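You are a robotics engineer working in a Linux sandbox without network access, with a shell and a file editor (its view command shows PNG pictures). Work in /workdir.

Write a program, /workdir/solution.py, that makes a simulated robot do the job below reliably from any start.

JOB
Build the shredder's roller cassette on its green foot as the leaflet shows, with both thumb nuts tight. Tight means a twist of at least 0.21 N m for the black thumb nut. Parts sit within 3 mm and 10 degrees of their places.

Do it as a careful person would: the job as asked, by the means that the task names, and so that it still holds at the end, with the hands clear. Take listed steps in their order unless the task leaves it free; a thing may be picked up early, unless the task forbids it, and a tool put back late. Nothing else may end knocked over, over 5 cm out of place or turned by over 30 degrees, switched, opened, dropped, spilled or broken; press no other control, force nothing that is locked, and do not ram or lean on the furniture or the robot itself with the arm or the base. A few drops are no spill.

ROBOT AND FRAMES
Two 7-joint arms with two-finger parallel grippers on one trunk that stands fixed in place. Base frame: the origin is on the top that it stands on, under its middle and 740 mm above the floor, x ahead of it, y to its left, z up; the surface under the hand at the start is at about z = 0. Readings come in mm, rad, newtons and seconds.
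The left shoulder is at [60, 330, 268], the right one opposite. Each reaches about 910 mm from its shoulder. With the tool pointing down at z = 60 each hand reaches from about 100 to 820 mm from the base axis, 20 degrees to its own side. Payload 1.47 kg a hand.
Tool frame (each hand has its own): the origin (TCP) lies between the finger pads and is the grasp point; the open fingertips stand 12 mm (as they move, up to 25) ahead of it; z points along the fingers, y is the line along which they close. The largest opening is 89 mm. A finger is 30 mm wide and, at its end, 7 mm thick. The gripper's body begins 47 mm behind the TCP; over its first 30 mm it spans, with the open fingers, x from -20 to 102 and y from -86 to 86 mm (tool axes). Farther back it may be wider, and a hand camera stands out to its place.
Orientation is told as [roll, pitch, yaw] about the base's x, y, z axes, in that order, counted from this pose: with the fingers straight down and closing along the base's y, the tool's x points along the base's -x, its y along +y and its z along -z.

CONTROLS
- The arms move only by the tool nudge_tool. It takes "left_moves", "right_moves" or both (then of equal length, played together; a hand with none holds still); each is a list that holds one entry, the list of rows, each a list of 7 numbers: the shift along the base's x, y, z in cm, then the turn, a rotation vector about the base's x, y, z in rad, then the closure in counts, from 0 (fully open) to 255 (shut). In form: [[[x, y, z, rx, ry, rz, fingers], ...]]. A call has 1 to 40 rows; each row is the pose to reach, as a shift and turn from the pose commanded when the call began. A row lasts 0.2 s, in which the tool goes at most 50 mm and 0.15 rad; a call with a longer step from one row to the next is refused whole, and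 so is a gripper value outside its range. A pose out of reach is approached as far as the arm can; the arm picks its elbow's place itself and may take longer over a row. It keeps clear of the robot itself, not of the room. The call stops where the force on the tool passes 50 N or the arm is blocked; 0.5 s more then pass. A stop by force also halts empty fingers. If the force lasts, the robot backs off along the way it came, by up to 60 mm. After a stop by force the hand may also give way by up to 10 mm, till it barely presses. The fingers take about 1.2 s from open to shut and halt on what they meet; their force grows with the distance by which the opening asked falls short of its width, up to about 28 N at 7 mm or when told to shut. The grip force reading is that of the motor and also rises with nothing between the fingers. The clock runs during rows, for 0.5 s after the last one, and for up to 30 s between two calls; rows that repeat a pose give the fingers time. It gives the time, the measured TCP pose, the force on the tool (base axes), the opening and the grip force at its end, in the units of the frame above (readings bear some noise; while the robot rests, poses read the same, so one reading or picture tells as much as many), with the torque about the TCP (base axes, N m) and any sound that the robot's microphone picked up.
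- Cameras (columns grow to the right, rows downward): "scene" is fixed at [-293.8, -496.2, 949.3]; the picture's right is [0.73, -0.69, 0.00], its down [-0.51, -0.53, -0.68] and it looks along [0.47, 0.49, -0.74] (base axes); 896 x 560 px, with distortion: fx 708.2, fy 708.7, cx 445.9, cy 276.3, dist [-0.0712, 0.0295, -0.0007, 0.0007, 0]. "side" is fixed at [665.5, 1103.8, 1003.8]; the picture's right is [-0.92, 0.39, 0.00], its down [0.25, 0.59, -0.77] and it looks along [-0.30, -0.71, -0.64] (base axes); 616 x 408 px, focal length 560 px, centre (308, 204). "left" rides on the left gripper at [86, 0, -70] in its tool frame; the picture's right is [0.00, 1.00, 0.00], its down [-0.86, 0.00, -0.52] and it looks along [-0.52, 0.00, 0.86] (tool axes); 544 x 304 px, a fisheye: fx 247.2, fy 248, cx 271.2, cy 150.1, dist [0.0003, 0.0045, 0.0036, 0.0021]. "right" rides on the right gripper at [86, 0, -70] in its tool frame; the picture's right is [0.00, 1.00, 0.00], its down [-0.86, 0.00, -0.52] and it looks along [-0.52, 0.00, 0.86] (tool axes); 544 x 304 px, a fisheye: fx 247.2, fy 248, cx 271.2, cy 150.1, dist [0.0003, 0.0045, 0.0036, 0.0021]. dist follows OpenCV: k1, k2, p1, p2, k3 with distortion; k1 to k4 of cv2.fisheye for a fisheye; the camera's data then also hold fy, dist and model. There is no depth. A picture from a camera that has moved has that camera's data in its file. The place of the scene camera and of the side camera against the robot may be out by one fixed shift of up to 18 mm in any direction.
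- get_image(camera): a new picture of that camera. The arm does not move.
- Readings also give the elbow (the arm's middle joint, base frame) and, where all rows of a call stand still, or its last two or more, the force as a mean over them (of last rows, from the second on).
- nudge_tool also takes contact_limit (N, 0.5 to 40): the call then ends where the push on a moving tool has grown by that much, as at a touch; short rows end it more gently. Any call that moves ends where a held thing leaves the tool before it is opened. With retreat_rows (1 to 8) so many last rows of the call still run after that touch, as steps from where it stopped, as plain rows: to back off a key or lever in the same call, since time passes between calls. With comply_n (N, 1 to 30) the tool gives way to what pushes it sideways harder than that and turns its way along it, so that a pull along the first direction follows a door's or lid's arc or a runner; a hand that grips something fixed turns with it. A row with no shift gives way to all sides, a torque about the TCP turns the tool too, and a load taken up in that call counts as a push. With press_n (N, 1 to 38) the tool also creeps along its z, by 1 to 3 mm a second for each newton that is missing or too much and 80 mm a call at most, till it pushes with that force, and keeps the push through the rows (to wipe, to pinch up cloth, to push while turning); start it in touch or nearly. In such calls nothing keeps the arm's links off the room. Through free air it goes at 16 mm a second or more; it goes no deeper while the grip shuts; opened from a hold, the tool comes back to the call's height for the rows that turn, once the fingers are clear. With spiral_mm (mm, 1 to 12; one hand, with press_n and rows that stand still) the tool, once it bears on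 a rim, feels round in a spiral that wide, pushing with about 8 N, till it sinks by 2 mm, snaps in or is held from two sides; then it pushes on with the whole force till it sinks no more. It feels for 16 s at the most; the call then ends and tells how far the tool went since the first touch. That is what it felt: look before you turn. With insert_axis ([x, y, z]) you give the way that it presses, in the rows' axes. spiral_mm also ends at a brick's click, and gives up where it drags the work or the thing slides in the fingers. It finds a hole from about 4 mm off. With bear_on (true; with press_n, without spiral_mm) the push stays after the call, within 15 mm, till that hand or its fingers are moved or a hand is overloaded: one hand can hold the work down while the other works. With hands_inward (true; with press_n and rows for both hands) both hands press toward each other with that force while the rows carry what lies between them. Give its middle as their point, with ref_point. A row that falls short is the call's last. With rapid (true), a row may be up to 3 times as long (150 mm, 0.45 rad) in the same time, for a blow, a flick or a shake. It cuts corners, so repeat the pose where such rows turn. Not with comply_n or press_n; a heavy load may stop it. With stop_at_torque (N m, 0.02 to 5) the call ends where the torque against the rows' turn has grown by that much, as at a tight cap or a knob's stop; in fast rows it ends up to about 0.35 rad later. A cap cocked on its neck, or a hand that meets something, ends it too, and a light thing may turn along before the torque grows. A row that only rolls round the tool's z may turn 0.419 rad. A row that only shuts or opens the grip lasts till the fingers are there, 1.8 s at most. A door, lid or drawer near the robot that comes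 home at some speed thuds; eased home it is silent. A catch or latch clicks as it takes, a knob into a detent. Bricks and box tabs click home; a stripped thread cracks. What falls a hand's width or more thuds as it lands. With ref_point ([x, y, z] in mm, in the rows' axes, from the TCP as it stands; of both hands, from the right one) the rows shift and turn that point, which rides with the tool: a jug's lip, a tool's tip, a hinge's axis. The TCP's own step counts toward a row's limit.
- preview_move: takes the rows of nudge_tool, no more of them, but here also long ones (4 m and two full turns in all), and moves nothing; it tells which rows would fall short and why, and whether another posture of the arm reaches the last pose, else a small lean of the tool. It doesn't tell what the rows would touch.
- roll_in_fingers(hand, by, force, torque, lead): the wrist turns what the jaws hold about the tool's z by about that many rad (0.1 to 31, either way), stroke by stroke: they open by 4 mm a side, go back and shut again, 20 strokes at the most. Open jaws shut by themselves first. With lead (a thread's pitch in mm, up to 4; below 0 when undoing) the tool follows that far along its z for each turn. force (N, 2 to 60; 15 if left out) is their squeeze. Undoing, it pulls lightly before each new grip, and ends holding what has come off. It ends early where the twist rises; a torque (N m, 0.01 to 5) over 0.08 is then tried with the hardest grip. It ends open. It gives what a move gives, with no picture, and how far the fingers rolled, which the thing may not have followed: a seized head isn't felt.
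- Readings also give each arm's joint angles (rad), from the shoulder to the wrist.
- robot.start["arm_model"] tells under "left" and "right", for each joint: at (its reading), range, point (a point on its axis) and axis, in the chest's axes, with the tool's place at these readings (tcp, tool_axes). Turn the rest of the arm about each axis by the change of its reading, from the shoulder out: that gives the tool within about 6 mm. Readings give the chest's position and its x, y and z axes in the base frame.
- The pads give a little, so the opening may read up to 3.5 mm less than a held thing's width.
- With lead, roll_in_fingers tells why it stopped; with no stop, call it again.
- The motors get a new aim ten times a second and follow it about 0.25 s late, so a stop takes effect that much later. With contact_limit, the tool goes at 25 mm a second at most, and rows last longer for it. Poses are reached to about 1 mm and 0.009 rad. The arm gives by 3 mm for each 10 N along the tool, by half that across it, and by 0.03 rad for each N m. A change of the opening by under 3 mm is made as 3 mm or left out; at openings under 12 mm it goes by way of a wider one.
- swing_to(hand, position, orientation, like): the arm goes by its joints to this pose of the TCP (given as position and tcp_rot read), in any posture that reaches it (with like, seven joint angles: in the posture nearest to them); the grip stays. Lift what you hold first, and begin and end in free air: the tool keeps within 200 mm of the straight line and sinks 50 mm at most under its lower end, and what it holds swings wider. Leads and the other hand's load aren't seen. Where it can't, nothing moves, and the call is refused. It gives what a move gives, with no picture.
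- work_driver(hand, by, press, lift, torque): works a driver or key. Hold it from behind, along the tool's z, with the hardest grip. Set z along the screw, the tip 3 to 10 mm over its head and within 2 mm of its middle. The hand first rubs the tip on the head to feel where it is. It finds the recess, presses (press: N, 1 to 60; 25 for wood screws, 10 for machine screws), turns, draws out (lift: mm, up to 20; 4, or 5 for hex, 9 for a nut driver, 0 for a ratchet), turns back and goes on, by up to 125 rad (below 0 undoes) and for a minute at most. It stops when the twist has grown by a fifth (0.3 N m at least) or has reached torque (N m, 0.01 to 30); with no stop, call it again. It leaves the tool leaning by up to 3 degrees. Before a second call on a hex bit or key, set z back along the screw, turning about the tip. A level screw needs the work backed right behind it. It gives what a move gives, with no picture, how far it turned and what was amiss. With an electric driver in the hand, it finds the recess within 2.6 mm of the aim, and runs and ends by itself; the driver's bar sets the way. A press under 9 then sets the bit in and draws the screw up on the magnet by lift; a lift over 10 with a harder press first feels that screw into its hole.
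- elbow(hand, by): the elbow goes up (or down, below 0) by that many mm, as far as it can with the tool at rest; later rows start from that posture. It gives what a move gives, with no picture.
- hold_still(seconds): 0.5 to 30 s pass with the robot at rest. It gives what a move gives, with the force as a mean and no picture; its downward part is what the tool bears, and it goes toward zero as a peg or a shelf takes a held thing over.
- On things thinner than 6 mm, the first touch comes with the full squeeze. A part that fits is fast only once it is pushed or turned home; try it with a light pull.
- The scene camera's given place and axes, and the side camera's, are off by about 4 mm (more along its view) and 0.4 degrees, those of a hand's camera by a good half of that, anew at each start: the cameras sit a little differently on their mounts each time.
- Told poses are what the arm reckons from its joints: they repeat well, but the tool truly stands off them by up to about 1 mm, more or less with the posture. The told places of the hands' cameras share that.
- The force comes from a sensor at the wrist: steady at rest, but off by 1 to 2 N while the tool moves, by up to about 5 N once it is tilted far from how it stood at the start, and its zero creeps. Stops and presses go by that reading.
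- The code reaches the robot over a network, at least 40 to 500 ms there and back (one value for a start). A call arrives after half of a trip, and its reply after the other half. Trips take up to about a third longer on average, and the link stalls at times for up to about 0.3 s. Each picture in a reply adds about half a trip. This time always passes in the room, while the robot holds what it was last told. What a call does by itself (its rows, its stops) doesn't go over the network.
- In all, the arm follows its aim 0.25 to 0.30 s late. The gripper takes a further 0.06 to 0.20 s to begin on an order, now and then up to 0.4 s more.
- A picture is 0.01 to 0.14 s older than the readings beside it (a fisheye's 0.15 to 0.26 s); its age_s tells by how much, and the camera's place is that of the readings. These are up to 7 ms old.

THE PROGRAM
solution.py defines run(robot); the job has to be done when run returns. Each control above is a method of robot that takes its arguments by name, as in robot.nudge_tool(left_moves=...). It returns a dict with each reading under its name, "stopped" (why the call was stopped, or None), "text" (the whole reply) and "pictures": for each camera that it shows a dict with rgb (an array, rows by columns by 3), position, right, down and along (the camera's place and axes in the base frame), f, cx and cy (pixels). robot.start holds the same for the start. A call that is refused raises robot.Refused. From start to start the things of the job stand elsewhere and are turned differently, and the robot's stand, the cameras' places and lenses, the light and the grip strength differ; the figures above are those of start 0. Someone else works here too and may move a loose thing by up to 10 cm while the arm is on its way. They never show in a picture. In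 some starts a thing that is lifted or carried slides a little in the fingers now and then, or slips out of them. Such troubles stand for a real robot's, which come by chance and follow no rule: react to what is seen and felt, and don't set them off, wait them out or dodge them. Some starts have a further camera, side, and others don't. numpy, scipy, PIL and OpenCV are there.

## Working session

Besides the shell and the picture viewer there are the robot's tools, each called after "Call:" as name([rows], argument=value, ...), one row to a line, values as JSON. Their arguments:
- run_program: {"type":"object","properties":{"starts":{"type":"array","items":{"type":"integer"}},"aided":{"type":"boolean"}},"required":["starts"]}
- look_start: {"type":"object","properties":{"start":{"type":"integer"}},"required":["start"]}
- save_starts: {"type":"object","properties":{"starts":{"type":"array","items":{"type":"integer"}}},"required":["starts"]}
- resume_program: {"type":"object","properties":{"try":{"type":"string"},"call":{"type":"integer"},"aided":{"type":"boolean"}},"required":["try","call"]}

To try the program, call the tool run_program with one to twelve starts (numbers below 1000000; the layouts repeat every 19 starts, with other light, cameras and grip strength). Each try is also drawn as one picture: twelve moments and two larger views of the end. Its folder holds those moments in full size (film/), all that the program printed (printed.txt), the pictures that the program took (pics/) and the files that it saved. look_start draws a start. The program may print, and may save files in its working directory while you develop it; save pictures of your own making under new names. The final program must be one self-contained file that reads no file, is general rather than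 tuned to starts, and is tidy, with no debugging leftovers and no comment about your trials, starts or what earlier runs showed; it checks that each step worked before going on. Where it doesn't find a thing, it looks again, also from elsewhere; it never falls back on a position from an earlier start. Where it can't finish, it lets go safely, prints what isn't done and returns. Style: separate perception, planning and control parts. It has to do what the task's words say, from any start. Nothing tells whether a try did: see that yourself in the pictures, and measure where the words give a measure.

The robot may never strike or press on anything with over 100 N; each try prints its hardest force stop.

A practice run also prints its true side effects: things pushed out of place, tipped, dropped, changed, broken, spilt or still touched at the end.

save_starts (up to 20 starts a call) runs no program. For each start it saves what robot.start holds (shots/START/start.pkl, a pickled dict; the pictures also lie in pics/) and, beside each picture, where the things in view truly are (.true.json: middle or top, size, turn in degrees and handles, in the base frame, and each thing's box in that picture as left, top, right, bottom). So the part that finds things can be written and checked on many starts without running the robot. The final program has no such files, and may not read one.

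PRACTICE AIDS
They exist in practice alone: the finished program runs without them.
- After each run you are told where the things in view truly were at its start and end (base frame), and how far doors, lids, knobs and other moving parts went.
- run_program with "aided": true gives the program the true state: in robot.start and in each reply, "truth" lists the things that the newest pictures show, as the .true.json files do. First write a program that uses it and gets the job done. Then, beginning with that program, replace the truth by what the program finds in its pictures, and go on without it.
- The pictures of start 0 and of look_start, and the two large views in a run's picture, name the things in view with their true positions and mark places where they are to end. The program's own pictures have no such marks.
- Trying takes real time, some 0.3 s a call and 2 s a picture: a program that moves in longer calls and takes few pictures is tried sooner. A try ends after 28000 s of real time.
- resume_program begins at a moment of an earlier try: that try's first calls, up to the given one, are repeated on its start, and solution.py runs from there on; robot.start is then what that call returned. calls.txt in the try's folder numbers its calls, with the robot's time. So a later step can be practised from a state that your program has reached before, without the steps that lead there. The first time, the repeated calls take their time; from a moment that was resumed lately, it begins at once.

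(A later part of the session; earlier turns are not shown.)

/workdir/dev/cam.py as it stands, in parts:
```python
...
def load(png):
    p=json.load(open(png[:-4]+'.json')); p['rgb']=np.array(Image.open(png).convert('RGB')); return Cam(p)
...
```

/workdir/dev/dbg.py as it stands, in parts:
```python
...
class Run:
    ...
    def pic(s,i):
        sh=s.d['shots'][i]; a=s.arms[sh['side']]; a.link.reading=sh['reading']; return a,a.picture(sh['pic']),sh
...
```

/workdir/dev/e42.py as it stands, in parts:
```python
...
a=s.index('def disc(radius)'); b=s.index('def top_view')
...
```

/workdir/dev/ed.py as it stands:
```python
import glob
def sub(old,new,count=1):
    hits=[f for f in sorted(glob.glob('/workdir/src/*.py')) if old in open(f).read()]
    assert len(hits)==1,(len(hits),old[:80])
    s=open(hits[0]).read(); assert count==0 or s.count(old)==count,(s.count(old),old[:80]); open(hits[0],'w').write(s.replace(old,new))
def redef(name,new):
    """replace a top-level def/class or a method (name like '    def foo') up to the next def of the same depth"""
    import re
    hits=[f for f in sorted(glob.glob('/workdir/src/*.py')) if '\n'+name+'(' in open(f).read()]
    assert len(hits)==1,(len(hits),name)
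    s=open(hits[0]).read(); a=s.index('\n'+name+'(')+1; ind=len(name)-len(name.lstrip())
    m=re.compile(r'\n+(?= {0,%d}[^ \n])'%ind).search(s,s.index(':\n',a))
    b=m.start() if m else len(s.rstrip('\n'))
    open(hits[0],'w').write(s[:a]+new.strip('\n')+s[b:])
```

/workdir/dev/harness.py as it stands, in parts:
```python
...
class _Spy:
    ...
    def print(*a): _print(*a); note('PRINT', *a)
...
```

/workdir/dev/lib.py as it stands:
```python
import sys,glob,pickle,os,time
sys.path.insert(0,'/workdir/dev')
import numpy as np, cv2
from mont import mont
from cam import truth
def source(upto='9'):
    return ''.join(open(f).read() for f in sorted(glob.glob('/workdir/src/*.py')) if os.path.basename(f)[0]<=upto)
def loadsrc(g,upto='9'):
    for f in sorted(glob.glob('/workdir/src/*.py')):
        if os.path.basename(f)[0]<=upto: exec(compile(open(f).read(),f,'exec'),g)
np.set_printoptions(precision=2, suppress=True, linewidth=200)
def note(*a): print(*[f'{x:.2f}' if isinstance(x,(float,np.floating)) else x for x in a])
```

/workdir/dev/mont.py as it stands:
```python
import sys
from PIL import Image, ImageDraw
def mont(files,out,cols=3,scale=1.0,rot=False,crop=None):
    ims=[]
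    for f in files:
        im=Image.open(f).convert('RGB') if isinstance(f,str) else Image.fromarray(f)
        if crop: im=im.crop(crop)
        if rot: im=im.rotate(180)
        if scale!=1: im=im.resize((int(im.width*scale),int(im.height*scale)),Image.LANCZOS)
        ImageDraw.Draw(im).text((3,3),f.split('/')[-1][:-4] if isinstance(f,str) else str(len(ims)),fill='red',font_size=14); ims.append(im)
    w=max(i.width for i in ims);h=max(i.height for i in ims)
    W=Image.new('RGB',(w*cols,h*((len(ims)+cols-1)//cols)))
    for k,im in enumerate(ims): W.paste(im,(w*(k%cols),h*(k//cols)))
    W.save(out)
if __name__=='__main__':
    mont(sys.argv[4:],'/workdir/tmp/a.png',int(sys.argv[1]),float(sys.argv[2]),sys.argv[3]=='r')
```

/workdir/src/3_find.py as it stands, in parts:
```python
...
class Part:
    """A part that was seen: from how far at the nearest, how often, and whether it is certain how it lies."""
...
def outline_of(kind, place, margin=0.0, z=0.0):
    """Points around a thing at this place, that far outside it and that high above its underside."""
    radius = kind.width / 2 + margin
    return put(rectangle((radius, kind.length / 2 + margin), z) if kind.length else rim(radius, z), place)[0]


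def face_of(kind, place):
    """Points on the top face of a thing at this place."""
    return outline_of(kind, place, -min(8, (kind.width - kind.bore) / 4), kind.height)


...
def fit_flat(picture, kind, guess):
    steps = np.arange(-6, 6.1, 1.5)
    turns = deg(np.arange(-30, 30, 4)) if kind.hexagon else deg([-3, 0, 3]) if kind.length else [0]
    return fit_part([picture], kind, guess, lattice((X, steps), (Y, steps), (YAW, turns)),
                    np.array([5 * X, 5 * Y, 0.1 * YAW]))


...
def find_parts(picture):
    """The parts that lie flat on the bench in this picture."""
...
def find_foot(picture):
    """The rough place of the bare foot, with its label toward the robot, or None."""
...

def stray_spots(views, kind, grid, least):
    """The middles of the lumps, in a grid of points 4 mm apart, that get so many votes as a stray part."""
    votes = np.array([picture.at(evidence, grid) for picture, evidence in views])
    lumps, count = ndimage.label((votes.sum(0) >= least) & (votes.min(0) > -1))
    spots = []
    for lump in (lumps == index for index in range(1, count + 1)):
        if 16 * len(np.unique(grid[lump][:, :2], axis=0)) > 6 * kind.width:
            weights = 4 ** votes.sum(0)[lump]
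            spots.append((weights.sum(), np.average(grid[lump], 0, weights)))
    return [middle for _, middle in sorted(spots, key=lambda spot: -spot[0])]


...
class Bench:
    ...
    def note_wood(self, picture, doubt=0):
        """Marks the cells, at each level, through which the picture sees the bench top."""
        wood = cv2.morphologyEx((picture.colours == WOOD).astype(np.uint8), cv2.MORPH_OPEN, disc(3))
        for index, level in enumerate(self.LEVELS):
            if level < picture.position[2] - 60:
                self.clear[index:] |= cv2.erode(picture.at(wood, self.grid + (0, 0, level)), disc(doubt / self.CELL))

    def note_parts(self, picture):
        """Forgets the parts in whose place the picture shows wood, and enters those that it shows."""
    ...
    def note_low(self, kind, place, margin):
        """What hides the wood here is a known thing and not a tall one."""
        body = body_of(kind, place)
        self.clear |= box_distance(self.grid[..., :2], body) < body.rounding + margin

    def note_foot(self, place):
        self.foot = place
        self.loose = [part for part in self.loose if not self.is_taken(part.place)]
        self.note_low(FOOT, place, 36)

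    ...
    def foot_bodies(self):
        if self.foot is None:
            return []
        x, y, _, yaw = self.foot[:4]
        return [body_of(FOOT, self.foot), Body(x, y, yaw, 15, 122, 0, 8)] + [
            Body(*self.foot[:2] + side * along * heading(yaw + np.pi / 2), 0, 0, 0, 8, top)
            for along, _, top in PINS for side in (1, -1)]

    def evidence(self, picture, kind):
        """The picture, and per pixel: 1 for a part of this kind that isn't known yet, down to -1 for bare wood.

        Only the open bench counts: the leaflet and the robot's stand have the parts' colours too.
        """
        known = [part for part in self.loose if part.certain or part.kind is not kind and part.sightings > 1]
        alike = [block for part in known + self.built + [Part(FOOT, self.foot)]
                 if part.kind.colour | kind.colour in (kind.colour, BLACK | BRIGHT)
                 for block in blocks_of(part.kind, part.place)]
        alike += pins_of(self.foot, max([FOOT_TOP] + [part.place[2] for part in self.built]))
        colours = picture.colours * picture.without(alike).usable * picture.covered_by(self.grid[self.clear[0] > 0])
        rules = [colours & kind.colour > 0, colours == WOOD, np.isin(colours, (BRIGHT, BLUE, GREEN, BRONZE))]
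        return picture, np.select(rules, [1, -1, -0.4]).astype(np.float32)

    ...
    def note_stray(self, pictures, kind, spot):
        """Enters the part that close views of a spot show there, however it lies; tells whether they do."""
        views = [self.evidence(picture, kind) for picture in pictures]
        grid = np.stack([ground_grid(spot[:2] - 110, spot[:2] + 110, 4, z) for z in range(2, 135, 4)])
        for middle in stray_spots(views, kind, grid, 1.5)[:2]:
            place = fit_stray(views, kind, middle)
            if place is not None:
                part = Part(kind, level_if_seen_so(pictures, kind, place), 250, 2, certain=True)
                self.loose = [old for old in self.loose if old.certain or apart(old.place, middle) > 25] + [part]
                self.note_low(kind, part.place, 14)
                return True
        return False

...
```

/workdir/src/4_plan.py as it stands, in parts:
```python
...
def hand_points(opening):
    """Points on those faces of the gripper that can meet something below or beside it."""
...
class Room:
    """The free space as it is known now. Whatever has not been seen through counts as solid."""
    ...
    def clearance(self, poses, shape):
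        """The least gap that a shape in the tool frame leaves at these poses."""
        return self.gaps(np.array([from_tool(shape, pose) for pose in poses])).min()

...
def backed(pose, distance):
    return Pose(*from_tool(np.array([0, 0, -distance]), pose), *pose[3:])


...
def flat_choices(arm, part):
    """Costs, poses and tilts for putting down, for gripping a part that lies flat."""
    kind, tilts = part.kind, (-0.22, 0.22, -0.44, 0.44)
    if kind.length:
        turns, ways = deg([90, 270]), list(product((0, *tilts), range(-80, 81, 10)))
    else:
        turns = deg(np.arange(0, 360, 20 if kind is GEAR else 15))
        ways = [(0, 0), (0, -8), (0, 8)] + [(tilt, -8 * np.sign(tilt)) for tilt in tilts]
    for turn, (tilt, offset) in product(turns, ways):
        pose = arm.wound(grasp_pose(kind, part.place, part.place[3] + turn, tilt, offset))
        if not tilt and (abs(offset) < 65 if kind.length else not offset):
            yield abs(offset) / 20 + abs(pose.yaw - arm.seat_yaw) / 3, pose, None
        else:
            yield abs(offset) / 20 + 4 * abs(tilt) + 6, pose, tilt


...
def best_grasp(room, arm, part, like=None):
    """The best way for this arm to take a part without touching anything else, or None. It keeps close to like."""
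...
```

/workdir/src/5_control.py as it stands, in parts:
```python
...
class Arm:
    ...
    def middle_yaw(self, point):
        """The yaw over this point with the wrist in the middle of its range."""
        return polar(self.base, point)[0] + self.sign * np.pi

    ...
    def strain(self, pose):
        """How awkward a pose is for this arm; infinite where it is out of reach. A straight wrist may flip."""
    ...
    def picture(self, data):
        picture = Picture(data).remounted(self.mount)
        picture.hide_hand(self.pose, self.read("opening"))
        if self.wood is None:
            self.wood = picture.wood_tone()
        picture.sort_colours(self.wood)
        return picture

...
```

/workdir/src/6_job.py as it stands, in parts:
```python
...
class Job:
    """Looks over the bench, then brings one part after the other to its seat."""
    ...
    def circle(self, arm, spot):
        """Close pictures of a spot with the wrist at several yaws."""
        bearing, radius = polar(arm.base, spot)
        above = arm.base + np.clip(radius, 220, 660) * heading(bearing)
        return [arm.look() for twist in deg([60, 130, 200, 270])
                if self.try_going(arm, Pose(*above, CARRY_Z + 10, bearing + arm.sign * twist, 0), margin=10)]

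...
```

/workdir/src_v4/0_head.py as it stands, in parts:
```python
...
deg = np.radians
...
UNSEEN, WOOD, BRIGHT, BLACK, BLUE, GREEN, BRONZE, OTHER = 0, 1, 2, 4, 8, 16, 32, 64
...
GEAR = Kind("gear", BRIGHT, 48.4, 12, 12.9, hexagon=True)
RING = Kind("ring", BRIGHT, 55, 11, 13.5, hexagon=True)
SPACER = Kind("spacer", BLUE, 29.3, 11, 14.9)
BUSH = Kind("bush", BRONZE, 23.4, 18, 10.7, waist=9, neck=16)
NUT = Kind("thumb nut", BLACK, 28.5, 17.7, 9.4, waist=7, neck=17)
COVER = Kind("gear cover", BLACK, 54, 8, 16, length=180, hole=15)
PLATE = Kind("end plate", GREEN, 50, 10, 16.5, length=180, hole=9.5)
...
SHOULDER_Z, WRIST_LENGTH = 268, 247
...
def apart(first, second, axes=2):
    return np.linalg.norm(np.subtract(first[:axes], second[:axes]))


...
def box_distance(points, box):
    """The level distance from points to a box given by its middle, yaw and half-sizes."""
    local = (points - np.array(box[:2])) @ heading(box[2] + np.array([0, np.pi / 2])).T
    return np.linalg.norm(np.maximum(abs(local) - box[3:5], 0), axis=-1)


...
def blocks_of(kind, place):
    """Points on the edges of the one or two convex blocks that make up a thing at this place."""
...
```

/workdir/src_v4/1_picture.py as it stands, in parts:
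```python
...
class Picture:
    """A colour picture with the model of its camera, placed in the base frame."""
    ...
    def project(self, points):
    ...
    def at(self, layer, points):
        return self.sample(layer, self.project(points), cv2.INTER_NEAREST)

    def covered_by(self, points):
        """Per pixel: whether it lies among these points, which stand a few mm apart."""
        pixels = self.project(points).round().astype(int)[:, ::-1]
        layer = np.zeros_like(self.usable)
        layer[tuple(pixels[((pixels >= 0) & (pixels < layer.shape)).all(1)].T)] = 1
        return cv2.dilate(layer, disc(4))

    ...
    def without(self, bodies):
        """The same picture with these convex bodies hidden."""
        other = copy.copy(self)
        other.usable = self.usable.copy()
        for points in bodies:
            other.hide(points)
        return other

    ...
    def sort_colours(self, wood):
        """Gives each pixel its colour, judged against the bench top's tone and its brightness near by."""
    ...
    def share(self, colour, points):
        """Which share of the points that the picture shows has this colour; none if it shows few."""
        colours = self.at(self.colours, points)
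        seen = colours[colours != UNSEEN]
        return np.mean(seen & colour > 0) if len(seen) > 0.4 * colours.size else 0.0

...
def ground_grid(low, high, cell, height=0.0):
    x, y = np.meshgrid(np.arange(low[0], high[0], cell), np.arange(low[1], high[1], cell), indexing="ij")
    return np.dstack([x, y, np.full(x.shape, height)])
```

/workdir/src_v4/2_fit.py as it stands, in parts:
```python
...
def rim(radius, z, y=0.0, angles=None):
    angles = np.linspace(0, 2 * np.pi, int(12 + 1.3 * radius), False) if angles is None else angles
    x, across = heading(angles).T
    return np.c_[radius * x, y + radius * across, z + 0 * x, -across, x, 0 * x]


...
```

Call:
save_starts(starts=[1020,1021,1022,1023,1024,1025,1026,1027,1028,1029,1030,1031,1032,1033,1034,1035,1036,1037,1038,1039])

```text
shots/1020: start.pkl, pics/000_scene.true.json, pics/000_right.true.json, pics/000_left.true.json, pics/000_side.true.json
shots/1021: start.pkl, pics/000_scene.true.json, pics/000_right.true.json, pics/000_left.true.json, pics/000_side.true.json
shots/1022: start.pkl, pics/000_scene.true.json, pics/000_right.true.json, pics/000_left.true.json, pics/000_side.true.json
shots/1023: start.pkl, pics/000_scene.true.json, pics/000_right.true.json, pics/000_left.true.json, pics/000_side.true.json
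shots/1024: start.pkl, pics/000_scene.true.json, pics/000_right.true.json, pics/000_left.true.json, pics/000_side.true.json
shots/1025: start.pkl, pics/000_scene.true.json, pics/000_right.true.json, pics/000_left.true.json, pics/000_side.true.json
shots/1026: start.pkl, pics/000_scene.true.json, pics/000_right.true.json, pics/000_left.true.json, pics/000_side.true.json
shots/1027: start.pkl, pics/000_scene.true.json, pics/000_right.true.json, pics/000_left.true.json, pics/000_side.true.json
shots/1028: start.pkl, pics/000_scene.true.json, pics/000_right.true.json, pics/000_left.true.json, pics/000_side.true.json
shots/1029: start.pkl, pics/000_scene.true.json, pics/000_right.true.json, pics/000_left.true.json, pics/000_side.true.json
shots/1030: start.pkl, pics/000_scene.true.json, pics/000_right.true.json, pics/000_left.true.json, pics/000_side.true.json
shots/1031: start.pkl, pics/000_scene.true.json, pics/000_right.true.json, pics/000_left.true.json, pics/000_side.true.json
shots/1032: start.pkl, pics/000_scene.true.json, pics/000_right.true.json, pics/000_left.true.json, pics/000_side.true.json
shots/1033: start.pkl, pics/000_scene.true.json, pics/000_right.true.json, pics/000_left.true.json, pics/000_side.true.json
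shots/1034: start.pkl, pics/000_scene.true.json, pics/000_right.true.json, pics/000_left.true.json, pics/000_side.true.json
shots/1035: start.pkl, pics/000_scene.true.json, pics/000_right.true.json, pics/000_left.true.json, pics/000_side.true.json
shots/1036: start.pkl, pics/000_scene.true.json, pics/000_right.true.json, pics/000_left.true.json, pics/000_side.true.json
shots/1037: start.pkl, pics/000_scene.true.json, pics/000_right.true.json, pics/000_left.true.json, pics/000_side.true.json
shots/1038: start.pkl, pics/000_scene.true.json, pics/000_right.true.json, pics/000_left.true.json, pics/000_side.true.json
shots/1039: start.pkl, pics/000_scene.true.json, pics/000_right.true.json, pics/000_left.true.json, pics/000_side.true.json
```

Call:
save_starts(starts=[1040,1041,1042,1043,1044,1045,1046,1047,1048,1049,1050,1051,1052,1053,1054,1055,1056,1057,1058,1059])

```text
shots/1040: start.pkl, pics/000_scene.true.json, pics/000_right.true.json, pics/000_left.true.json, pics/000_side.true.json
shots/1041: start.pkl, pics/000_scene.true.json, pics/000_right.true.json, pics/000_left.true.json, pics/000_side.true.json
shots/1042: start.pkl, pics/000_scene.true.json, pics/000_right.true.json, pics/000_left.true.json, pics/000_side.true.json
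shots/1043: start.pkl, pics/000_scene.true.json, pics/000_right.true.json, pics/000_left.true.json, pics/000_side.true.json
shots/1044: start.pkl, pics/000_scene.true.json, pics/000_right.true.json, pics/000_left.true.json, pics/000_side.true.json
shots/1045: start.pkl, pics/000_scene.true.json, pics/000_right.true.json, pics/000_left.true.json, pics/000_side.true.json
shots/1046: start.pkl, pics/000_scene.true.json, pics/000_right.true.json, pics/000_left.true.json, pics/000_side.true.json
shots/1047: start.pkl, pics/000_scene.true.json, pics/000_right.true.json, pics/000_left.true.json, pics/000_side.true.json
shots/1048: start.pkl, pics/000_scene.true.json, pics/000_right.true.json, pics/000_left.true.json, pics/000_side.true.json
shots/1049: start.pkl, pics/000_scene.true.json, pics/000_right.true.json, pics/000_left.true.json, pics/000_side.true.json
shots/1050: start.pkl, pics/000_scene.true.json, pics/000_right.true.json, pics/000_left.true.json, pics/000_side.true.json
shots/1051: start.pkl, pics/000_scene.true.json, pics/000_right.true.json, pics/000_left.true.json, pics/000_side.true.json
shots/1052: start.pkl, pics/000_scene.true.json, pics/000_right.true.json, pics/000_left.true.json, pics/000_side.true.json
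shots/1053: start.pkl, pics/000_scene.true.json, pics/000_right.true.json, pics/000_left.true.json, pics/000_side.true.json
shots/1054: start.pkl, pics/000_scene.true.json, pics/000_right.true.json, pics/000_left.true.json, pics/000_side.true.json
shots/1055: start.pkl, pics/000_scene.true.json, pics/000_right.true.json, pics/000_left.true.json, pics/000_side.true.json
shots/1056: start.pkl, pics/000_scene.true.json, pics/000_right.true.json, pics/000_left.true.json, pics/000_side.true.json
shots/1057: start.pkl, pics/000_scene.true.json, pics/000_right.true.json, pics/000_left.true.json, pics/000_side.true.json
shots/1058: start.pkl, pics/000_scene.true.json, pics/000_right.true.json, pics/000_left.true.json, pics/000_side.true.json
shots/1059: start.pkl, pics/000_scene.true.json, pics/000_right.true.json, pics/000_left.true.json, pics/000_side.true.json
```

Call:
save_starts(starts=[1060,1061,1062,1063,1064,1065,1066,1067,1068,1069,1070,1071,1072,1073,1074,1075,1076,1077,1078,1079])

```text
shots/1060: start.pkl, pics/000_scene.true.json, pics/000_right.true.json, pics/000_left.true.json, pics/000_side.true.json
shots/1061: start.pkl, pics/000_scene.true.json, pics/000_right.true.json, pics/000_left.true.json, pics/000_side.true.json
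shots/1062: start.pkl, pics/000_scene.true.json, pics/000_right.true.json, pics/000_left.true.json, pics/000_side.true.json
shots/1063: start.pkl, pics/000_scene.true.json, pics/000_right.true.json, pics/000_left.true.json, pics/000_side.true.json
shots/1064: start.pkl, pics/000_scene.true.json, pics/000_right.true.json, pics/000_left.true.json, pics/000_side.true.json
shots/1065: start.pkl, pics/000_scene.true.json, pics/000_right.true.json, pics/000_left.true.json, pics/000_side.true.json
shots/1066: start.pkl, pics/000_scene.true.json, pics/000_right.true.json, pics/000_left.true.json, pics/000_side.true.json
shots/1067: start.pkl, pics/000_scene.true.json, pics/000_right.true.json, pics/000_left.true.json, pics/000_side.true.json
shots/1068: start.pkl, pics/000_scene.true.json, pics/000_right.true.json, pics/000_left.true.json, pics/000_side.true.json
shots/1069: start.pkl, pics/000_scene.true.json, pics/000_right.true.json, pics/000_left.true.json, pics/000_side.true.json
shots/1070: start.pkl, pics/000_scene.true.json, pics/000_right.true.json, pics/000_left.true.json, pics/000_side.true.json
shots/1071: start.pkl, pics/000_scene.true.json, pics/000_right.true.json, pics/000_left.true.json, pics/000_side.true.json
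shots/1072: start.pkl, pics/000_scene.true.json, pics/000_right.true.json, pics/000_left.true.json, pics/000_side.true.json
shots/1073: start.pkl, pics/000_scene.true.json, pics/000_right.true.json, pics/000_left.true.json, pics/000_side.true.json
shots/1074: start.pkl, pics/000_scene.true.json, pics/000_right.true.json, pics/000_left.true.json, pics/000_side.true.json
shots/1075: start.pkl, pics/000_scene.true.json, pics/000_right.true.json, pics/000_left.true.json, pics/000_side.true.json
shots/1076: start.pkl, pics/000_scene.true.json, pics/000_right.true.json, pics/000_left.true.json, pics/000_side.true.json
shots/1077: start.pkl, pics/000_scene.true.json, pics/000_right.true.json, pics/000_left.true.json, pics/000_side.true.json
shots/1078: start.pkl, pics/000_scene.true.json, pics/000_right.true.json, pics/000_left.true.json, pics/000_side.true.json
shots/1079: start.pkl, pics/000_scene.true.json, pics/000_right.true.json, pics/000_left.true.json, pics/000_side.true.json
```

Call:
save_starts(starts=[1080,1081,1082,1083,1084,1085,1086,1087,1088,1089,1090,1091,1092,1093,1094,1095,1096,1097,1098,1099])

```text
shots/1080: start.pkl, pics/000_scene.true.json, pics/000_right.true.json, pics/000_left.true.json, pics/000_side.true.json
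shots/1081: start.pkl, pics/000_scene.true.json, pics/000_right.true.json, pics/000_left.true.json, pics/000_side.true.json
shots/1082: start.pkl, pics/000_scene.true.json, pics/000_right.true.json, pics/000_left.true.json, pics/000_side.true.json
shots/1083: start.pkl, pics/000_scene.true.json, pics/000_right.true.json, pics/000_left.true.json, pics/000_side.true.json
shots/1084: start.pkl, pics/000_scene.true.json, pics/000_right.true.json, pics/000_left.true.json, pics/000_side.true.json
shots/1085: start.pkl, pics/000_scene.true.json, pics/000_right.true.json, pics/000_left.true.json, pics/000_side.true.json
shots/1086: start.pkl, pics/000_scene.true.json, pics/000_right.true.json, pics/000_left.true.json, pics/000_side.true.json
shots/1087: start.pkl, pics/000_scene.true.json, pics/000_right.true.json, pics/000_left.true.json, pics/000_side.true.json
shots/1088: start.pkl, pics/000_scene.true.json, pics/000_right.true.json, pics/000_left.true.json, pics/000_side.true.json
shots/1089: start.pkl, pics/000_scene.true.json, pics/000_right.true.json, pics/000_left.true.json, pics/000_side.true.json
shots/1090: start.pkl, pics/000_scene.true.json, pics/000_right.true.json, pics/000_left.true.json, pics/000_side.true.json
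shots/1091: start.pkl, pics/000_scene.true.json, pics/000_right.true.json, pics/000_left.true.json, pics/000_side.true.json
shots/1092: start.pkl, pics/000_scene.true.json, pics/000_right.true.json, pics/000_left.true.json, pics/000_side.true.json
shots/1093: start.pkl, pics/000_scene.true.json, pics/000_right.true.json, pics/000_left.true.json, pics/000_side.true.json
shots/1094: start.pkl, pics/000_scene.true.json, pics/000_right.true.json, pics/000_left.true.json, pics/000_side.true.json
shots/1095: start.pkl, pics/000_scene.true.json, pics/000_right.true.json, pics/000_left.true.json, pics/000_side.true.json
shots/1096: start.pkl, pics/000_scene.true.json, pics/000_right.true.json, pics/000_left.true.json, pics/000_side.true.json
shots/1097: start.pkl, pics/000_scene.true.json, pics/000_right.true.json, pics/000_left.true.json, pics/000_side.true.json
shots/1098: start.pkl, pics/000_scene.true.json, pics/000_right.true.json, pics/000_left.true.json, pics/000_side.true.json
shots/1099: start.pkl, pics/000_scene.true.json, pics/000_right.true.json, pics/000_left.true.json, pics/000_side.true.json
```

```bash
cd /workdir/dev; cat cam.py | head -50; python3 -c "
import json;print(json.dumps(json.load(open('/workdir/shots/1000/pics/000_left.true.json')))[:700])"
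```

```text
import numpy as np, cv2, json, pickle
from PIL import Image
class Cam:
    def __init__(s, p):
        s.rgb=np.asarray(p['rgb']) if 'rgb' in p else None
        s.pos=np.array(p['position'],float)
        R=np.array([p['right'],p['down'],p['along']],float)
        u,_,vt=np.linalg.svd(R); s.R=u@vt
        s.fx=p['f']; s.fy=p.get('fy',p['f']); s.cx=p['cx']; s.cy=p['cy']
        s.model=p.get('model'); s.dist=np.array(p.get('dist',[0]*5),float)
    def project(s,P):
        q=(np.asarray(P,float)-s.pos)@s.R.T
        x,y,z=q[...,0],q[...,1],q[...,2]
        if s.model=='fisheye':
            r=np.hypot(x,y)+1e-12; t=np.arctan2(r,z); k=s.dist; t2=t*t
            d=t*(1+t2*(k[0]+t2*(k[1]+t2*(k[2]+t2*k[3]))))/r
            a,b=x*d,y*d
        else:
            a,b=x/z,y/z; k1,k2,p1,p2,k3=s.dist; r2=a*a+b*b; g=1+r2*(k1+r2*(k2+r2*k3))
            a,b=a*g+2*p1*a*b+p2*(r2+2*a*a), b*g+p1*(r2+2*b*b)+2*p2*a*b
        return np.stack([s.fx*a+s.cx,s.fy*b+s.cy],-1)
    def rays(s,uv):
        uv=np.asarray(uv,float); a=(uv[...,0]-s.cx)/s.fx; b=(uv[...,1]-s.cy)/s.fy
        if s.model=='fisheye':
            d=np.hypot(a,b)+1e-12; t=d.copy(); k=s.dist
            for _ in range(8):
                t2=t*t; t=d/(1+t2*(k[0]+t2*(k[1]+t2*(k[2]+t2*k[3]))))
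            q=np.stack([a/d*np.sin(t),b/d*np.sin(t),np.cos(t)],-1)
        else:
            k1,k2,p1,p2,k3=s.dist; x,y=a.copy(),b.copy()
            for _ in range(10):
                r2=x*x+y*y; g=1+r2*(k1+r2*(k2+r2*k3))
                x,y=(a-2*p1*x*y-p2*(r2+2*x*x))/g,(b-p1*(r2+2*y*y)-2*p2*x*y)/g
            q=np.stack([x,y,np.ones_like(x)],-1); q/=np.linalg.norm(q,axis=-1,keepdims=True)
        return q@s.R
    def plane(s,uv,z):
        r=s.rays(uv); return s.pos+r*((z-s.pos[2])/r[...,2])[...,None]
    def ortho(s,c,z,half,res,interp=cv2.INTER_CUBIC):
        hx,hy=(half,half) if np.isscalar(half) else half
        xs=c[0]+np.arange(hx,-hx-1e-6,-res); ys=c[1]+np.arange(hy,-hy-1e-6,-res)
        X,Y=np.meshgrid(xs,ys,indexing='ij'); uv=s.project(np.stack([X,Y,np.full_like(X,z)],-1)).astype(np.float32)
        return cv2.remap(s.rgb,uv[...,0],uv[...,1],interp)
def load(png):
    p=json.load(open(png[:-4]+'.json')); p['rgb']=np.array(Image.open(png).convert('RGB')); return Cam(p)
def tri(cams,uvs):
    A=np.zeros((3,3));b=np.zeros(3)
    for c,uv in zip(cams,uvs):
        r=c.rays(uv); M=np.eye(3)-np.outer(r,r); A+=M; b+=M@c.pos
    return np.linalg.solve(A,b)
def truth(i):
{"time_s": 0.0, "things": [{"name": "cream gear", "centre": [498.0, 121.0, 6.0], "size": [49.0, 48.0, 12.0], "yaw": -84.0, "tilt": 0, "foot_top_z": [0.0, 12.0], "box": [266, 118, 292, 144]}, {"name": "cream gear", "centre": [251.0, 391.0, 6.0], "size": [49.0, 48.0, 12.0], "yaw": 151.0, "tilt": 0, "foot_top_z": [0.0, 12.0], "box": [413, -5, 446, 30]}, {"name": "black gear cover", "centre": [137.0, -132.0, 4.0], "size": [180.0, 54.0, 8.0], "yaw": -103.0, "tilt": 0, "foot_top_z": [0.0, 8.0], "box": [72, -93, 191, -9]}, {"name": "ribbed steel ring", "centre": [404.0, 423.0, 6.0], "size": [55.0, 55.0, 11.0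], "yaw": -82.0, "tilt": 0, "foot_top_z": [0.0, 11.0], "box": [416, 77, 443, 107]}, {"name":
```

```bash
cd /workdir/dev; cat > e72.py <<'E'
from ed import *
redef('    def wood_tone','''
    def wood_tone(self):
        """The tone of the bench top for this camera: the warmest wide stretch in front of the robot."""
        grid = ground_grid((100, -700), (600, 700), 10)
        tones = self.at(self.tones, grid)[self.at(self.usable, grid) > 0]
        warmth = tones[:, 0] - tones[:, 1]
        return np.median(tones[abs(warmth - np.percentile(warmth, 85)) < 0.15], axis=0)
''')
E
python3 e72.py; cat > t6.py <<'E'
# perception over many saved starts
from lib import *
loadsrc(globals(),'9')
import json
from multiprocessing import Pool
KN={'cream gear':GEAR,'ribbed steel ring':RING,'blue spacer':SPACER,'bronze bush':BUSH,'black thumb nut':NUT,'black gear cover':COVER,'green end plate':PLATE}
def job(s):
    class R: pass
    r=R(); r.start=pickle.load(open(f'/workdir/shots/{s}/start.pkl','rb')); return Job(r),r.start
def one(s):
    j,st=job(s); out=[]
    T={}
    for f in glob.glob(f'/workdir/shots/{s}/pics/*.true.json'):
        for t in json.load(open(f))['things']:
            if t['name'] in KN: T[tuple(t['centre'])]=t
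    sc=Picture(st['pictures']['scene']); w=sc.wood_tone(); sc.sort_colours(w)
    for side,p,w in [('scene',sc,w)]+[(a.side,a.picture(st['pictures'][a.side]),a.wood) for a in j.arms]:
        ring=np.vstack([outline_of(KN[t['name']],np.r_[t['centre'][:2],0,deg(t['yaw']-90),0,0],20) for t in T.values()])
        res=dict(s=s,side=side,wood=w,wshare=p.share(WOOD,ring[p.at(p.usable,ring)>0]),parts=[])
        if side!='scene':
            found=find_parts(p); res['foot']=find_foot(p)
            for t in T.values():
                k=KN[t['name']]; pl=np.r_[t['centre'][:2],0,deg(t['yaw']-90),0,0]
                if np.all(p.at(p.usable,outline_of(k,pl,8))>0) and apart(pl,p.position)<1.1*p.position[2]:
                    f=[x for x in found if apart(x.place,pl)<16]
                    fp,ag=fit_flat(p,k,f[0].place if f else pl)
                    tone=np.median(p.at(p.tones,face_of(k,fp)),0)-w
                    res['parts'].append((k.name,tuple(t['centre'][:2]),f[0].kind.name if f else None,ag,p.share(k.colour,face_of(k,fp)),p.share(WOOD,outline_of(k,fp,12,k.height/2)),tone))
        out.append(res)
    return out
if __name__=='__main__':
    S=[int(os.path.basename(d)) for d in glob.glob('/workdir/shots/*')]
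    with Pool(2) as P: R=sum(P.map(one,sorted(S)),[])
    pickle.dump(R,open('/workdir/tmp/t6.pkl','wb'))
E
OMP_NUM_THREADS=1 timeout 570 python3 t6.py; cat > t7.py <<'E'
import pickle,numpy as np,collections
np.set_printoptions(precision=2, suppress=True, linewidth=200)
R=pickle.load(open('/workdir/tmp/t6.pkl','rb'))
for side in ('scene','left','right'):
    W=np.array([r['wood'] for r in R if r['side']==side]); print(side,np.percentile(W,[0,5,50,95,100],axis=0).T.tolist().__repr__()[:0],*np.percentile(W,[0,5,50,95,100],axis=0).T, 'share',np.percentile([r['wshare'] for r in R if r['side']==side],[0,2,10,50]))
by=collections.defaultdict(list)
for r in R:
    for p in r['parts']: by[p[0]].append((r['s'],r['side'])+p[1:])
for k,v in by.items():
    miss=[x for x in v if x[3]!=k]
    T=np.array([x[7] for x in v])
    print(k,len(v),'missed',len(miss),'wrong',sum(x[3] is not None for x in miss),'agree',np.percentile([x[4] for x in v],[0,1,5,50]),'colour',np.percentile([x[5] for x in v],[0,1,5,50]),'wood',np.percentile([x[6] for x in v],[0,1,5,50]))
    print('    tones',*np.percentile(T,[0,1,50,99,100],axis=0).T)
    print('    ',collections.Counter((x[0]%19,x[1][0],x[2]) for x in miss).most_common(6))
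E
python3 t7.py
```

```text
scene  [0.04 0.07 0.14 0.19 0.24] [-0.37 -0.35 -0.29 -0.23 -0.2 ] [4.57 4.67 4.82 5.01 5.14] share [0.71 0.73 0.75 0.84]
left  [0.05 0.07 0.14 0.2  0.26] [-0.41 -0.35 -0.3  -0.21 -0.17] [4.64 4.69 4.86 5.02 5.11] share [0.91 0.95 0.97 0.99]
right  [0.06 0.08 0.14 0.21 0.23] [-0.38 -0.36 -0.29 -0.21 -0.19] [4.5  4.66 4.83 5.01 5.12] share [0.75 0.81 0.9  0.97]
spacer 658 missed 1 wrong 0 agree [0.82 0.85 0.91 0.98] colour [0.54 0.77 0.88 1.  ] wood [0.89 0.91 0.96 1.  ]
    tones [-0.52 -0.51 -0.43 -0.31 -0.25] [0.61 0.68 0.79 0.84 0.87] [-0.58 -0.56 -0.4  -0.25 -0.22]
     [((12, 'l', (288.0, -315.0)), 1)]
ring 438 missed 2 wrong 0 agree [0.84 0.91 0.94 1.  ] colour [1. 1. 1. 1.] wood [0.81 0.83 0.94 1.  ]
    tones [-0.18 -0.18 -0.17 -0.15 -0.15] [0.27 0.29 0.31 0.34 0.35] [-0.09 -0.05  0.17  0.54  0.61]
     [((4, 'r', (363.0, 214.0)), 1), ((1, 'r', (267.0, 394.0)), 1)]
end plate 174 missed 0 wrong 0 agree [0.76 0.79 0.83 0.95] colour [1. 1. 1. 1.] wood [0.75 0.78 0.79 1.  ]
    tones [-0.72 -0.71 -0.67 -0.6  -0.57] [-0.2  -0.19 -0.16 -0.1  -0.08] [-0.22 -0.21 -0.11 -0.02  0.04]
     []
bush 269 missed 1 wrong 0 agree [0.7  0.78 0.82 0.95] colour [1. 1. 1. 1.] wood [0.62 0.87 0.93 1.  ]
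    tones [0.12 0.15 0.2  0.22 0.24] [-0.42 -0.41 -0.35 -0.26 -0.25] [-0.42 -0.41 -0.24  0.19  0.2 ]
     [((9, 'r', (227.0, 218.0)), 1)]
gear 164 missed 0 wrong 0 agree [0.74 0.76 0.79 0.93] colour [1. 1. 1. 1.] wood [0.8  0.87 0.98 1.  ]
    tones [-0.16 -0.13 -0.11 -0.1  -0.1 ] [0.14 0.14 0.16 0.17 0.18] [0.24 0.29 0.41 0.49 0.51]
     []
gear cover 49 missed 2 wrong 0 agree [0.76 0.77 0.78 0.89] colour [0.98 0.99 1.   1.  ] wood [0.94 0.95 0.96 1.  ]
    tones [-0.17 -0.17 -0.15 -0.13 -0.13] [0.3  0.3  0.32 0.33 0.33] [-1.16 -1.16 -0.77 -0.64 -0.63]
     [((18, 'l', (283.0, -321.0)), 2)]
```

```bash
cd /workdir/dev; python3 - <<'E'
from dbg import *
for run in ('040_start41','040_start38','040_start33'):
    r=Run(run); print(run,[(a.side,a.wood) for a in r.job.arms])
    for i in (0,3,5,6,9,14,17):
        a,p,sh=r.pic(i); print('  ',i,a.side,p.wood_tone(),find_foot(p),len(find_parts(p)))
E
```

```text
040_start41 [('left', array([-0.03, -0.17,  4.61], dtype=float32)), ('right', array([ 0.11, -0.26,  4.62], dtype=float32))]
   0 left [-0.03 -0.17  4.67] None 10
   3 left [-0.03 -0.17  4.83] None 7
   5 left [-0.03 -0.17  4.73] [335.2  50.1   0.    0.    0.    0. ] 12
   6 left [-0.03 -0.17  4.71] [333.2  48.6   0.    0.    0.    0. ] 13
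   9 left [-0.03 -0.17  4.8 ] None 9
   14 left [-0.03 -0.17  4.66] [334.5  48.3   0.    0.    0.    0. ] 11
   17 left [-0.03 -0.17  4.7 ] None 2
040_start38 [('left', array([ 0.12, -0.24,  4.84], dtype=float32)), ('right', array([ 0.19, -0.28,  4.91], dtype=float32))]
   0 left [ 0.12 -0.24  4.86] None 8
   3 left [ 0.12 -0.24  4.83] None 7
   5 left [ 0.12 -0.24  4.86] [329.97   0.65   0.     0.     0.     0.  ] 14
   6 left [ 0.12 -0.24  4.86] [331.9    0.91   0.     0.     0.     0.  ] 11
   9 left [ 0.12 -0.24  4.94] [330.45   0.96   0.     0.     0.     0.  ] 5
   14 right [ 0.19 -0.28  4.95] None 1
   17 right [ 0.19 -0.28  4.85] [330.62   3.15   0.     0.     0.     0.  ] 14
040_start33 [('left', array([ 0.12, -0.3 ,  4.58], dtype=float32)), ('right', array([ 0.11, -0.32,  4.63], dtype=float32))]
   0 left [ 0.12 -0.29  4.69] [328.2 150.2   0.    0.    0.    0. ] 10
   3 left [ 0.12 -0.29  4.63] None 7
   5 left [ 0.12 -0.28  4.77] [331.46 151.1    0.     0.     0.     0.  ] 15
   6 left [ 0.12 -0.29  4.81] [329.89 151.81   0.     0.     0.     0.  ] 9
   9 left [ 0.12 -0.29  4.66] [329.58 150.93   0.     0.     0.     0.  ] 7
   14 right [ 0.12 -0.32  4.68] None 0
   17 right [ 0.11 -0.32  4.71] None 9
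```

```bash
cd /workdir/dev; cat >> dbg.py <<'E'
def replay(name,upto):
    """the bench as it was after picture upto-1"""
    r=Run(name); b=r.job.bench; b.note_foot(r.arms['left'].foot)
    for i in range(upto):
        a,p,sh=r.pic(i); b.note_wood(p); b.note_parts(p)
        if i==22:
            for q in b.loose: q.certain=q.sightings>1
    return r,b
E
cat > v28.py <<'E'
from dbg import *
r,b=replay(sys.argv[1],int(sys.argv[2])); xy=list(map(float,sys.argv[3:5]))
part=min(b.loose,key=lambda q:apart(q.place,xy)); print(part)
room=Room(b,without=part); bare=Room(b,without=part); bare.free=bare.free+1000
unk=Room(b,without=part); unk.bodies=[]
for arm in r.job.arms:
    rows=[]
    for cost,pose,d in flat_choices(arm,part):
        st=arm.strain(pose)
        if st<np.inf:
            ps=[pose,backed(pose,70)]; sh=hand_points(round(part.kind.width+5))
            rows.append((round(room.clearance(ps,sh),1),round(bare.clearance(ps,sh),1),round(unk.clearance(ps,sh),1),round(st,1),round(np.degrees(pose.yaw-arm.middle_yaw(pose))),pose.tilt,round(apart(arm.base,backed(pose,WRIST_LENGTH)))))
    print(arm.side,len(rows),'(clear, bodies only, unknown only, strain, twist, tilt, wrist r)'); [print('  ',*x) for x in sorted(rows,reverse=True)[:8]]
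E
python3 v28.py 040_start38 30 85 229; grep -n "STEP ring 22 83" -A3 ../runs/040_start42/log.txt | head -5; grep -h "closer \[\(8[0-9]\|9[0-9]\|16[5-9]\)\.[0-9]* *\(22\|34\|35\)" ../runs/0{34,39,40}_*/log.txt | cut -c1-120
```

```text
Part(kind=Kind(name='gear', colour=2, width=48.4, height=12, bore=12.9, waist=0, neck=0, length=0, hole=0, hexagon=True), place=array([ 84.87, 232.58,   0.  ,  -0.14,   0.  ,   0.  ]), distance=np.float64(545.7071176451501), sightings=8, certain=True)
left 0 (clear, bodies only, unknown only, strain, twist, tilt, wrist r)
right 105 (clear, bodies only, unknown only, strain, twist, tilt, wrist r)
   0.2 0.2 0.8 23.8 -135 -0.44 492
   -7.5 -7.5 -4.0 23.3 -115 -0.44 526
   -9.2 -9.2 -8.0 24.7 144 -0.44 480
   -13.2 -13.2 -8.0 23.4 -36 0.44 480
   -14.0 -14.0 0.0 24.2 -136 -0.22 528
   -16.3 -16.3 -8.0 23.2 -95 -0.44 563
   -16.3 -16.3 -8.0 23.1 85 0.44 563
   -18.7 -18.7 -8.0 22.9 65 0.44 526
221:STEP ring 22 83 744.50
222-    pic 67 left call 351
223-PRINT Trying again, as there is no room around the ring.
224:STEP ring 22 83 755.70
225-    pic 68 left call 356
  closer [167.18 348.63   0.     0.5    0.     0.  ] [168.4  348.93  27.54   3.38  -0.44] 71 11.12
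  closer [167.13 349.77   0.    -0.41   0.     0.  ] [168.77 350.25  28.51   3.43  -0.44] 64 10.96
```

```bash
cd /workdir/dev; grep -vE "preview|parked|stop " ../runs/040_start33/log.txt | awk '/STEP gear -22/{c++} /STEP gear cover/{exit} c>=1' | awk '/ pic /{printf "#%s ",$2; next} {print}' | cut -c1-260 | head -40; python3 - <<'E'
import pickle
d=pickle.load(open('/workdir/runs/040_start33/shots.pkl','rb')); last=None
for i,s in enumerate(d['shots'][:62]):
    g=[t['centre'] for t in s['truth'] or [] if 'cream' in t['name'] and t['centre'][2]<15]
    if g and g!=last: print(i,g); last=g
E
```

```text
STEP gear -22 18 142.90
#26 PRINT Trying again, as the gear is no longer where it was.
STEP gear -22 18 151.60
#27 #28 #29 #30 #31 #32   stray gear [ 81.86 308.12  64.95] 0.73/42/38 0.70/56/61 0.70/55/54 0.69/59/52 0.69/59/53
  level? [ 0.7  -0.46]
  STRAY gear [ 32.85 340.8   42.24   0.     0.39   0.54]
#33 #34 #35 #36   stray gear [ 80.64 305.47  37.19] 0.80/20/54 0.80/20/56 0.79/22/68 0.79/20/54 0.78/22/66
  level? [ 0.7  -0.42]
  STRAY gear [ 58.25 319.53  19.65   0.     0.4    0.85]
  margin 25
  margin 40
  margin 55
  margin 70
PRINT Trying again, as no gear is in sight and in reach.
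STEP gear -22 18 193.70
#37   on pins 1 0.23 0.24 [  0.3    0.31 101.85] -0.04
#38 #39 #40 #41   on pins 5 0.20 0.26 [ 0.54  1.47 52.44] -0.04
#42 #43 #44 #45 #46 #47   stray gear [ 94.87 311.83  31.06] 0.74/19/53 0.74/19/53 0.73/21/61 0.73/19/53 0.73/19/53
  level? [0.7  0.17]
  STRAY gear [100.72 330.21  19.44   0.     0.46   0.8 ]
#48 #49 #50 #51   stray gear [162.5  257.54  16.7 ] 0.59/9/22 0.58/10/25 0.58/10/25 0.57/0/0 0.57/11/28
  level? [0.7  0.97]
  STRAY gear [160.34 258.64   0.     0.43   0.     0.  ]
#52   closer [160.79 259.1    0.     0.44   0.     0.  ] [161.77 257.71  28.51   2.18  -0.44] 64 10.47
  grip 48.1 27.4 [ 0.03 -0.21  0.39  0.    0.  ]
  carry 14 60.90
#53     truth cream gear [192.0, -30.0, 6.0] -128.00 0 tcp [192.3 -30.1  86.3]
  closer [192.31 -29.37   0.    -0.13   0.     0.  ] [192.31 -29.37  24.29   1.61   0.  ] 64 1.53
  grip 48.1 23.0 [ 0.09  0.17 -0.19  0.    0.  ]
  carry 18 56.10
#54     truth cream gear [330.0, 128.0, 139.0] -140.00 1 tcp [329.7 128.9 157.5]
  in hand [0.7  0.62 0.62 0.54 0.54] [ 0.3  -0.12  0.3   0.2  -0.04]
  lowered 53.40 [-0.2   0.3   0.2   0.01 -0.01]
#55     truth cream gear [330.0, 128.0, 24.0] -140.00 0 tcp [330.2 128.8 175.2]
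  on pins 1 0.98 0.97 [-0.27 -0.25  0.62] -0.09
0 [[135.0, 202.0, 6.0], [369.0, 450.0, 6.0]]
24 [[135.0, 202.0, 6.0]]
26 [[161.0, 259.0, 6.0]]
53 [[192.0, -30.0, 6.0]]
```

```bash
cd /workdir/dev; python3 - <<'E'
from dbg import *
r=Run('040_start33'); ims=[]
for i in (29,30,48,50):
    a,p,sh=r.pic(i); im=cv2.resize(sh['pic']['rgb'].astype(np.uint8),None,fx=1.5,fy=1.5,interpolation=cv2.INTER_CUBIC)
    for rad,z,col in [(64,0,(255,0,0)),(64,10,(255,255,0)),(48,30,(0,255,0)),(48,80,(0,255,0)),(48,130,(0,255,0)),(48,180,(0,255,0))]:
        for q in p.project(rim(rad,z)[:,:3]+(60,330,0)): cv2.circle(im,tuple(int(v) for v in (q+.5)*1.5),1,col,-1)
    ims.append(im)
cv2.imwrite('/workdir/tmp/a.png',np.vstack([np.hstack(ims[:2]),np.hstack(ims[2:])])[...,::-1])
E
```

```text
(no output)
```

View /workdir/tmp/a.png

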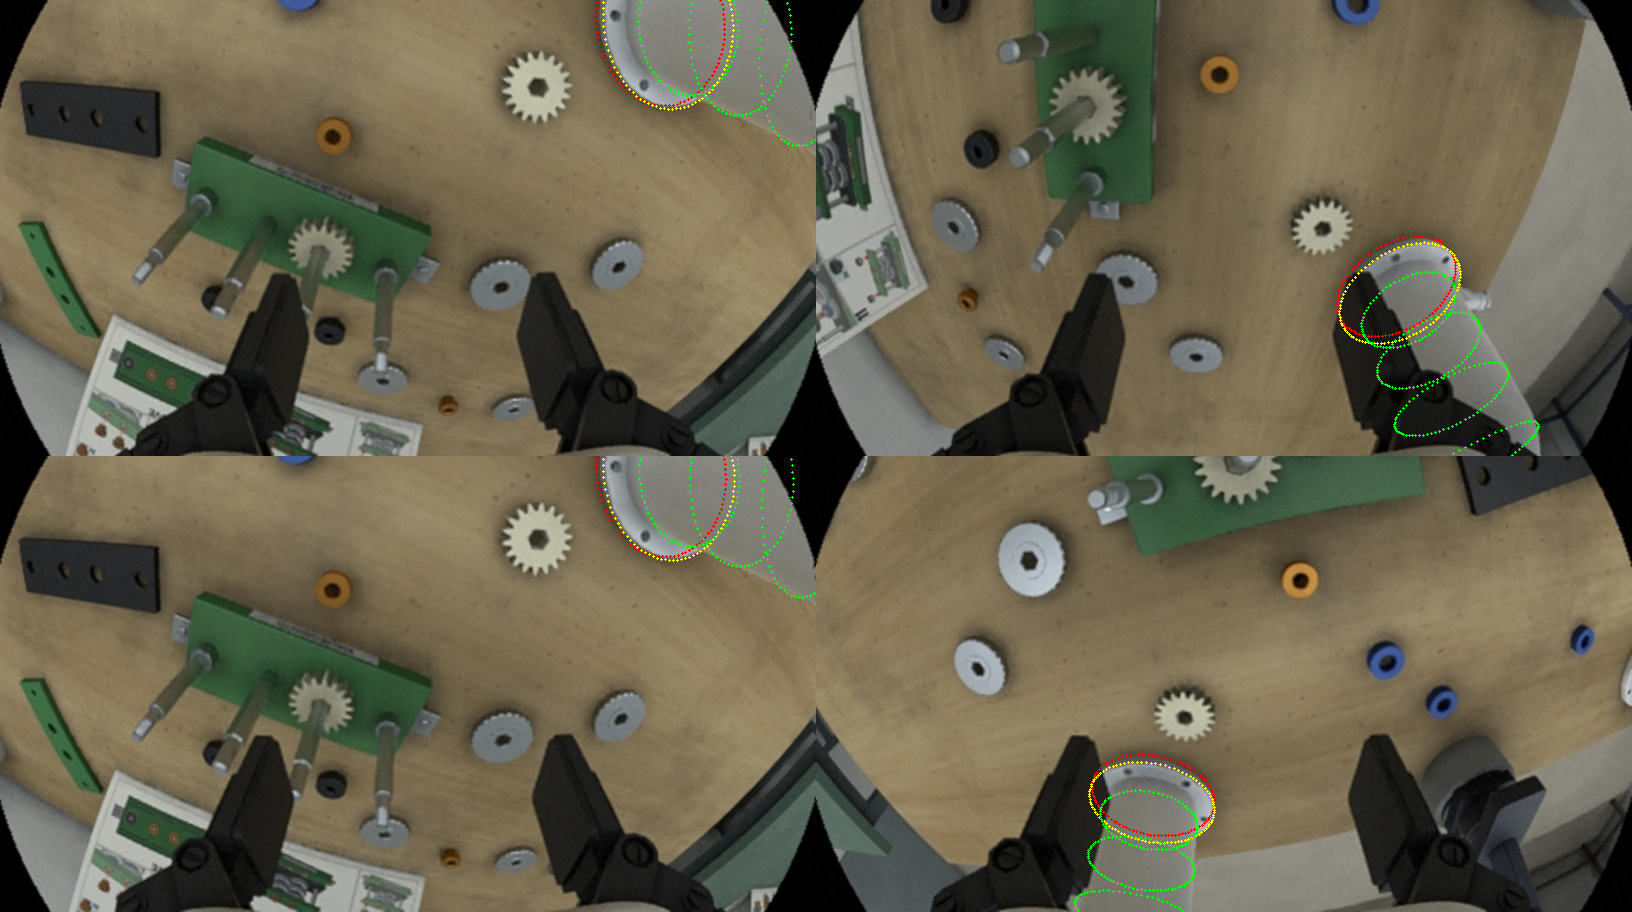

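```bash
cd /workdir/dev; cat > e73.py <<'E'
from ed import *
sub('''    kind, tilts = part.kind, (-0.22, 0.22, -0.44, 0.44)
''','''    kind, tilts = part.kind, (-0.22, 0.22, -0.44, 0.44, -0.58, 0.66)
''')
sub('''def stray_spots(views, kind, grid, least):''','''@cache
def stand_points():
    """Points all over the sides of the robot's stand."""
    ground = ground_grid((-240, -410), (140, 411), 4)
    return np.vstack([ground[abs(box_distance(ground[..., :2], body) - body.rounding) < 3] + (0, 0, z)
                      for body in STAND for z in np.arange(0, min(body.top, SHOULDER_Z), 4)])


def stray_spots(views, kind, grid, least):''')
sub('''        colours = picture.colours * picture.without(alike).usable * picture.covered_by(self.grid[self.clear[0] > 0])
''','''        open_bench = picture.covered_by(self.grid[self.clear[0] > 0]) > picture.covered_by(stand_points())
        colours = picture.colours * picture.without(alike).usable * open_bench
''')
sub('''            if place is not None:
                part = Part(kind, level_if''','''            if place is not None and (blocks_of(kind, place)[..., 2].min() < 25 or apart(place, self.foot) < 150):
                part = Part(kind, level_if''')
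E
python3 e73.py; cat > v29.py <<'E'
# where can a lone flat part be grasped?
from dbg import *
from multiprocessing import Pool
r,b=replay(sys.argv[1],23); b.loose=[]
for q in r.job.bench.loose: pass
def row(x):
    s=''
    for kind in (RING,SPACER,NUT):
        for y in range(520,-1,-20):
            pl=np.array([x,y,0,0.1,0,0.])
            if min(box_distance(pl[:2],bd)-bd.rounding+3*(bd.rounding==68) for bd in STAND+b.foot_bodies()[:2])<kind.width/2: s+='#'; continue
            bb=copy.copy(b); bb.clear=b.clear.copy(); part=Part(kind,pl); bb.note_low(kind,pl,14)
            room=Room(bb); g=[g for a in r.job.arms if (g:=best_grasp(room,a,part))]
            g=min(g,key=lambda g:g.cost,default=None)
            s+='X' if g is None else 'r' if g.arm.side=='right' else '.' if g.down_at is None else str(int(abs(g.pose.tilt)*10))
        s+='   '
    return '%4d '%x+s
with Pool(2) as P: print('\n'.join(P.map(row,range(300,-1,-20))))
E
time OMP_NUM_THREADS=1 python3 v29.py 040_start38
```

```text
 300 ...................########   ....................r######   .....................######   
 280 ....................0######   .....................######   .....................######   
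 260 ......22222222..........r.r   ......22222222..........r.r   ......22222222..........r.r   
 240 ....222222222222........rr.   ....222222222222........r..   ....222222222222........r..   
 220 ...22224444442222.......r..   ...22224444442222.......r..   ...22224444442222.......r..   
 200 ..2224444444444222.......r.   ..2224444444444222.......r.   ..2224444444444222.......r.   
 180 .222444445544444222......rr   .222444445544444222......rr   .222444445544444222......rr   
 160 22244455555555444220......r   22244445555554444220.......   22244445555554444220.......   
 140 22444555####55544422......r   22444555XXXX55544422......r   22444555XXXX55544422......r   
 120 224445########544422....44r   2244455######5544422....44r   224445X######5544422....44r   
 100 244455########5544220..44##   244455X######X5544220..4446   244455X######X5544220..4446   
  80 24444##########544420..4###   244545########5544422..r###   244545########5544422..r###   
  60 44444##########544425.rr###   44455X########X544420.5r###   44455X########X544420.5r###   
  40 44544##########5544246r####   44554X########X5544245rX###   44554X########X5544245rX###   
  20 4456XX########X654565rr####   44546XX######XX5544455r####   44546XX######XX5544455r####   
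   0 55555X########X555566rX####   44555XX######X6555556rX####   44555XX######X6555556rX####   
real	1m4.864s
user	1m44.860s
sys	0m1.412s
```

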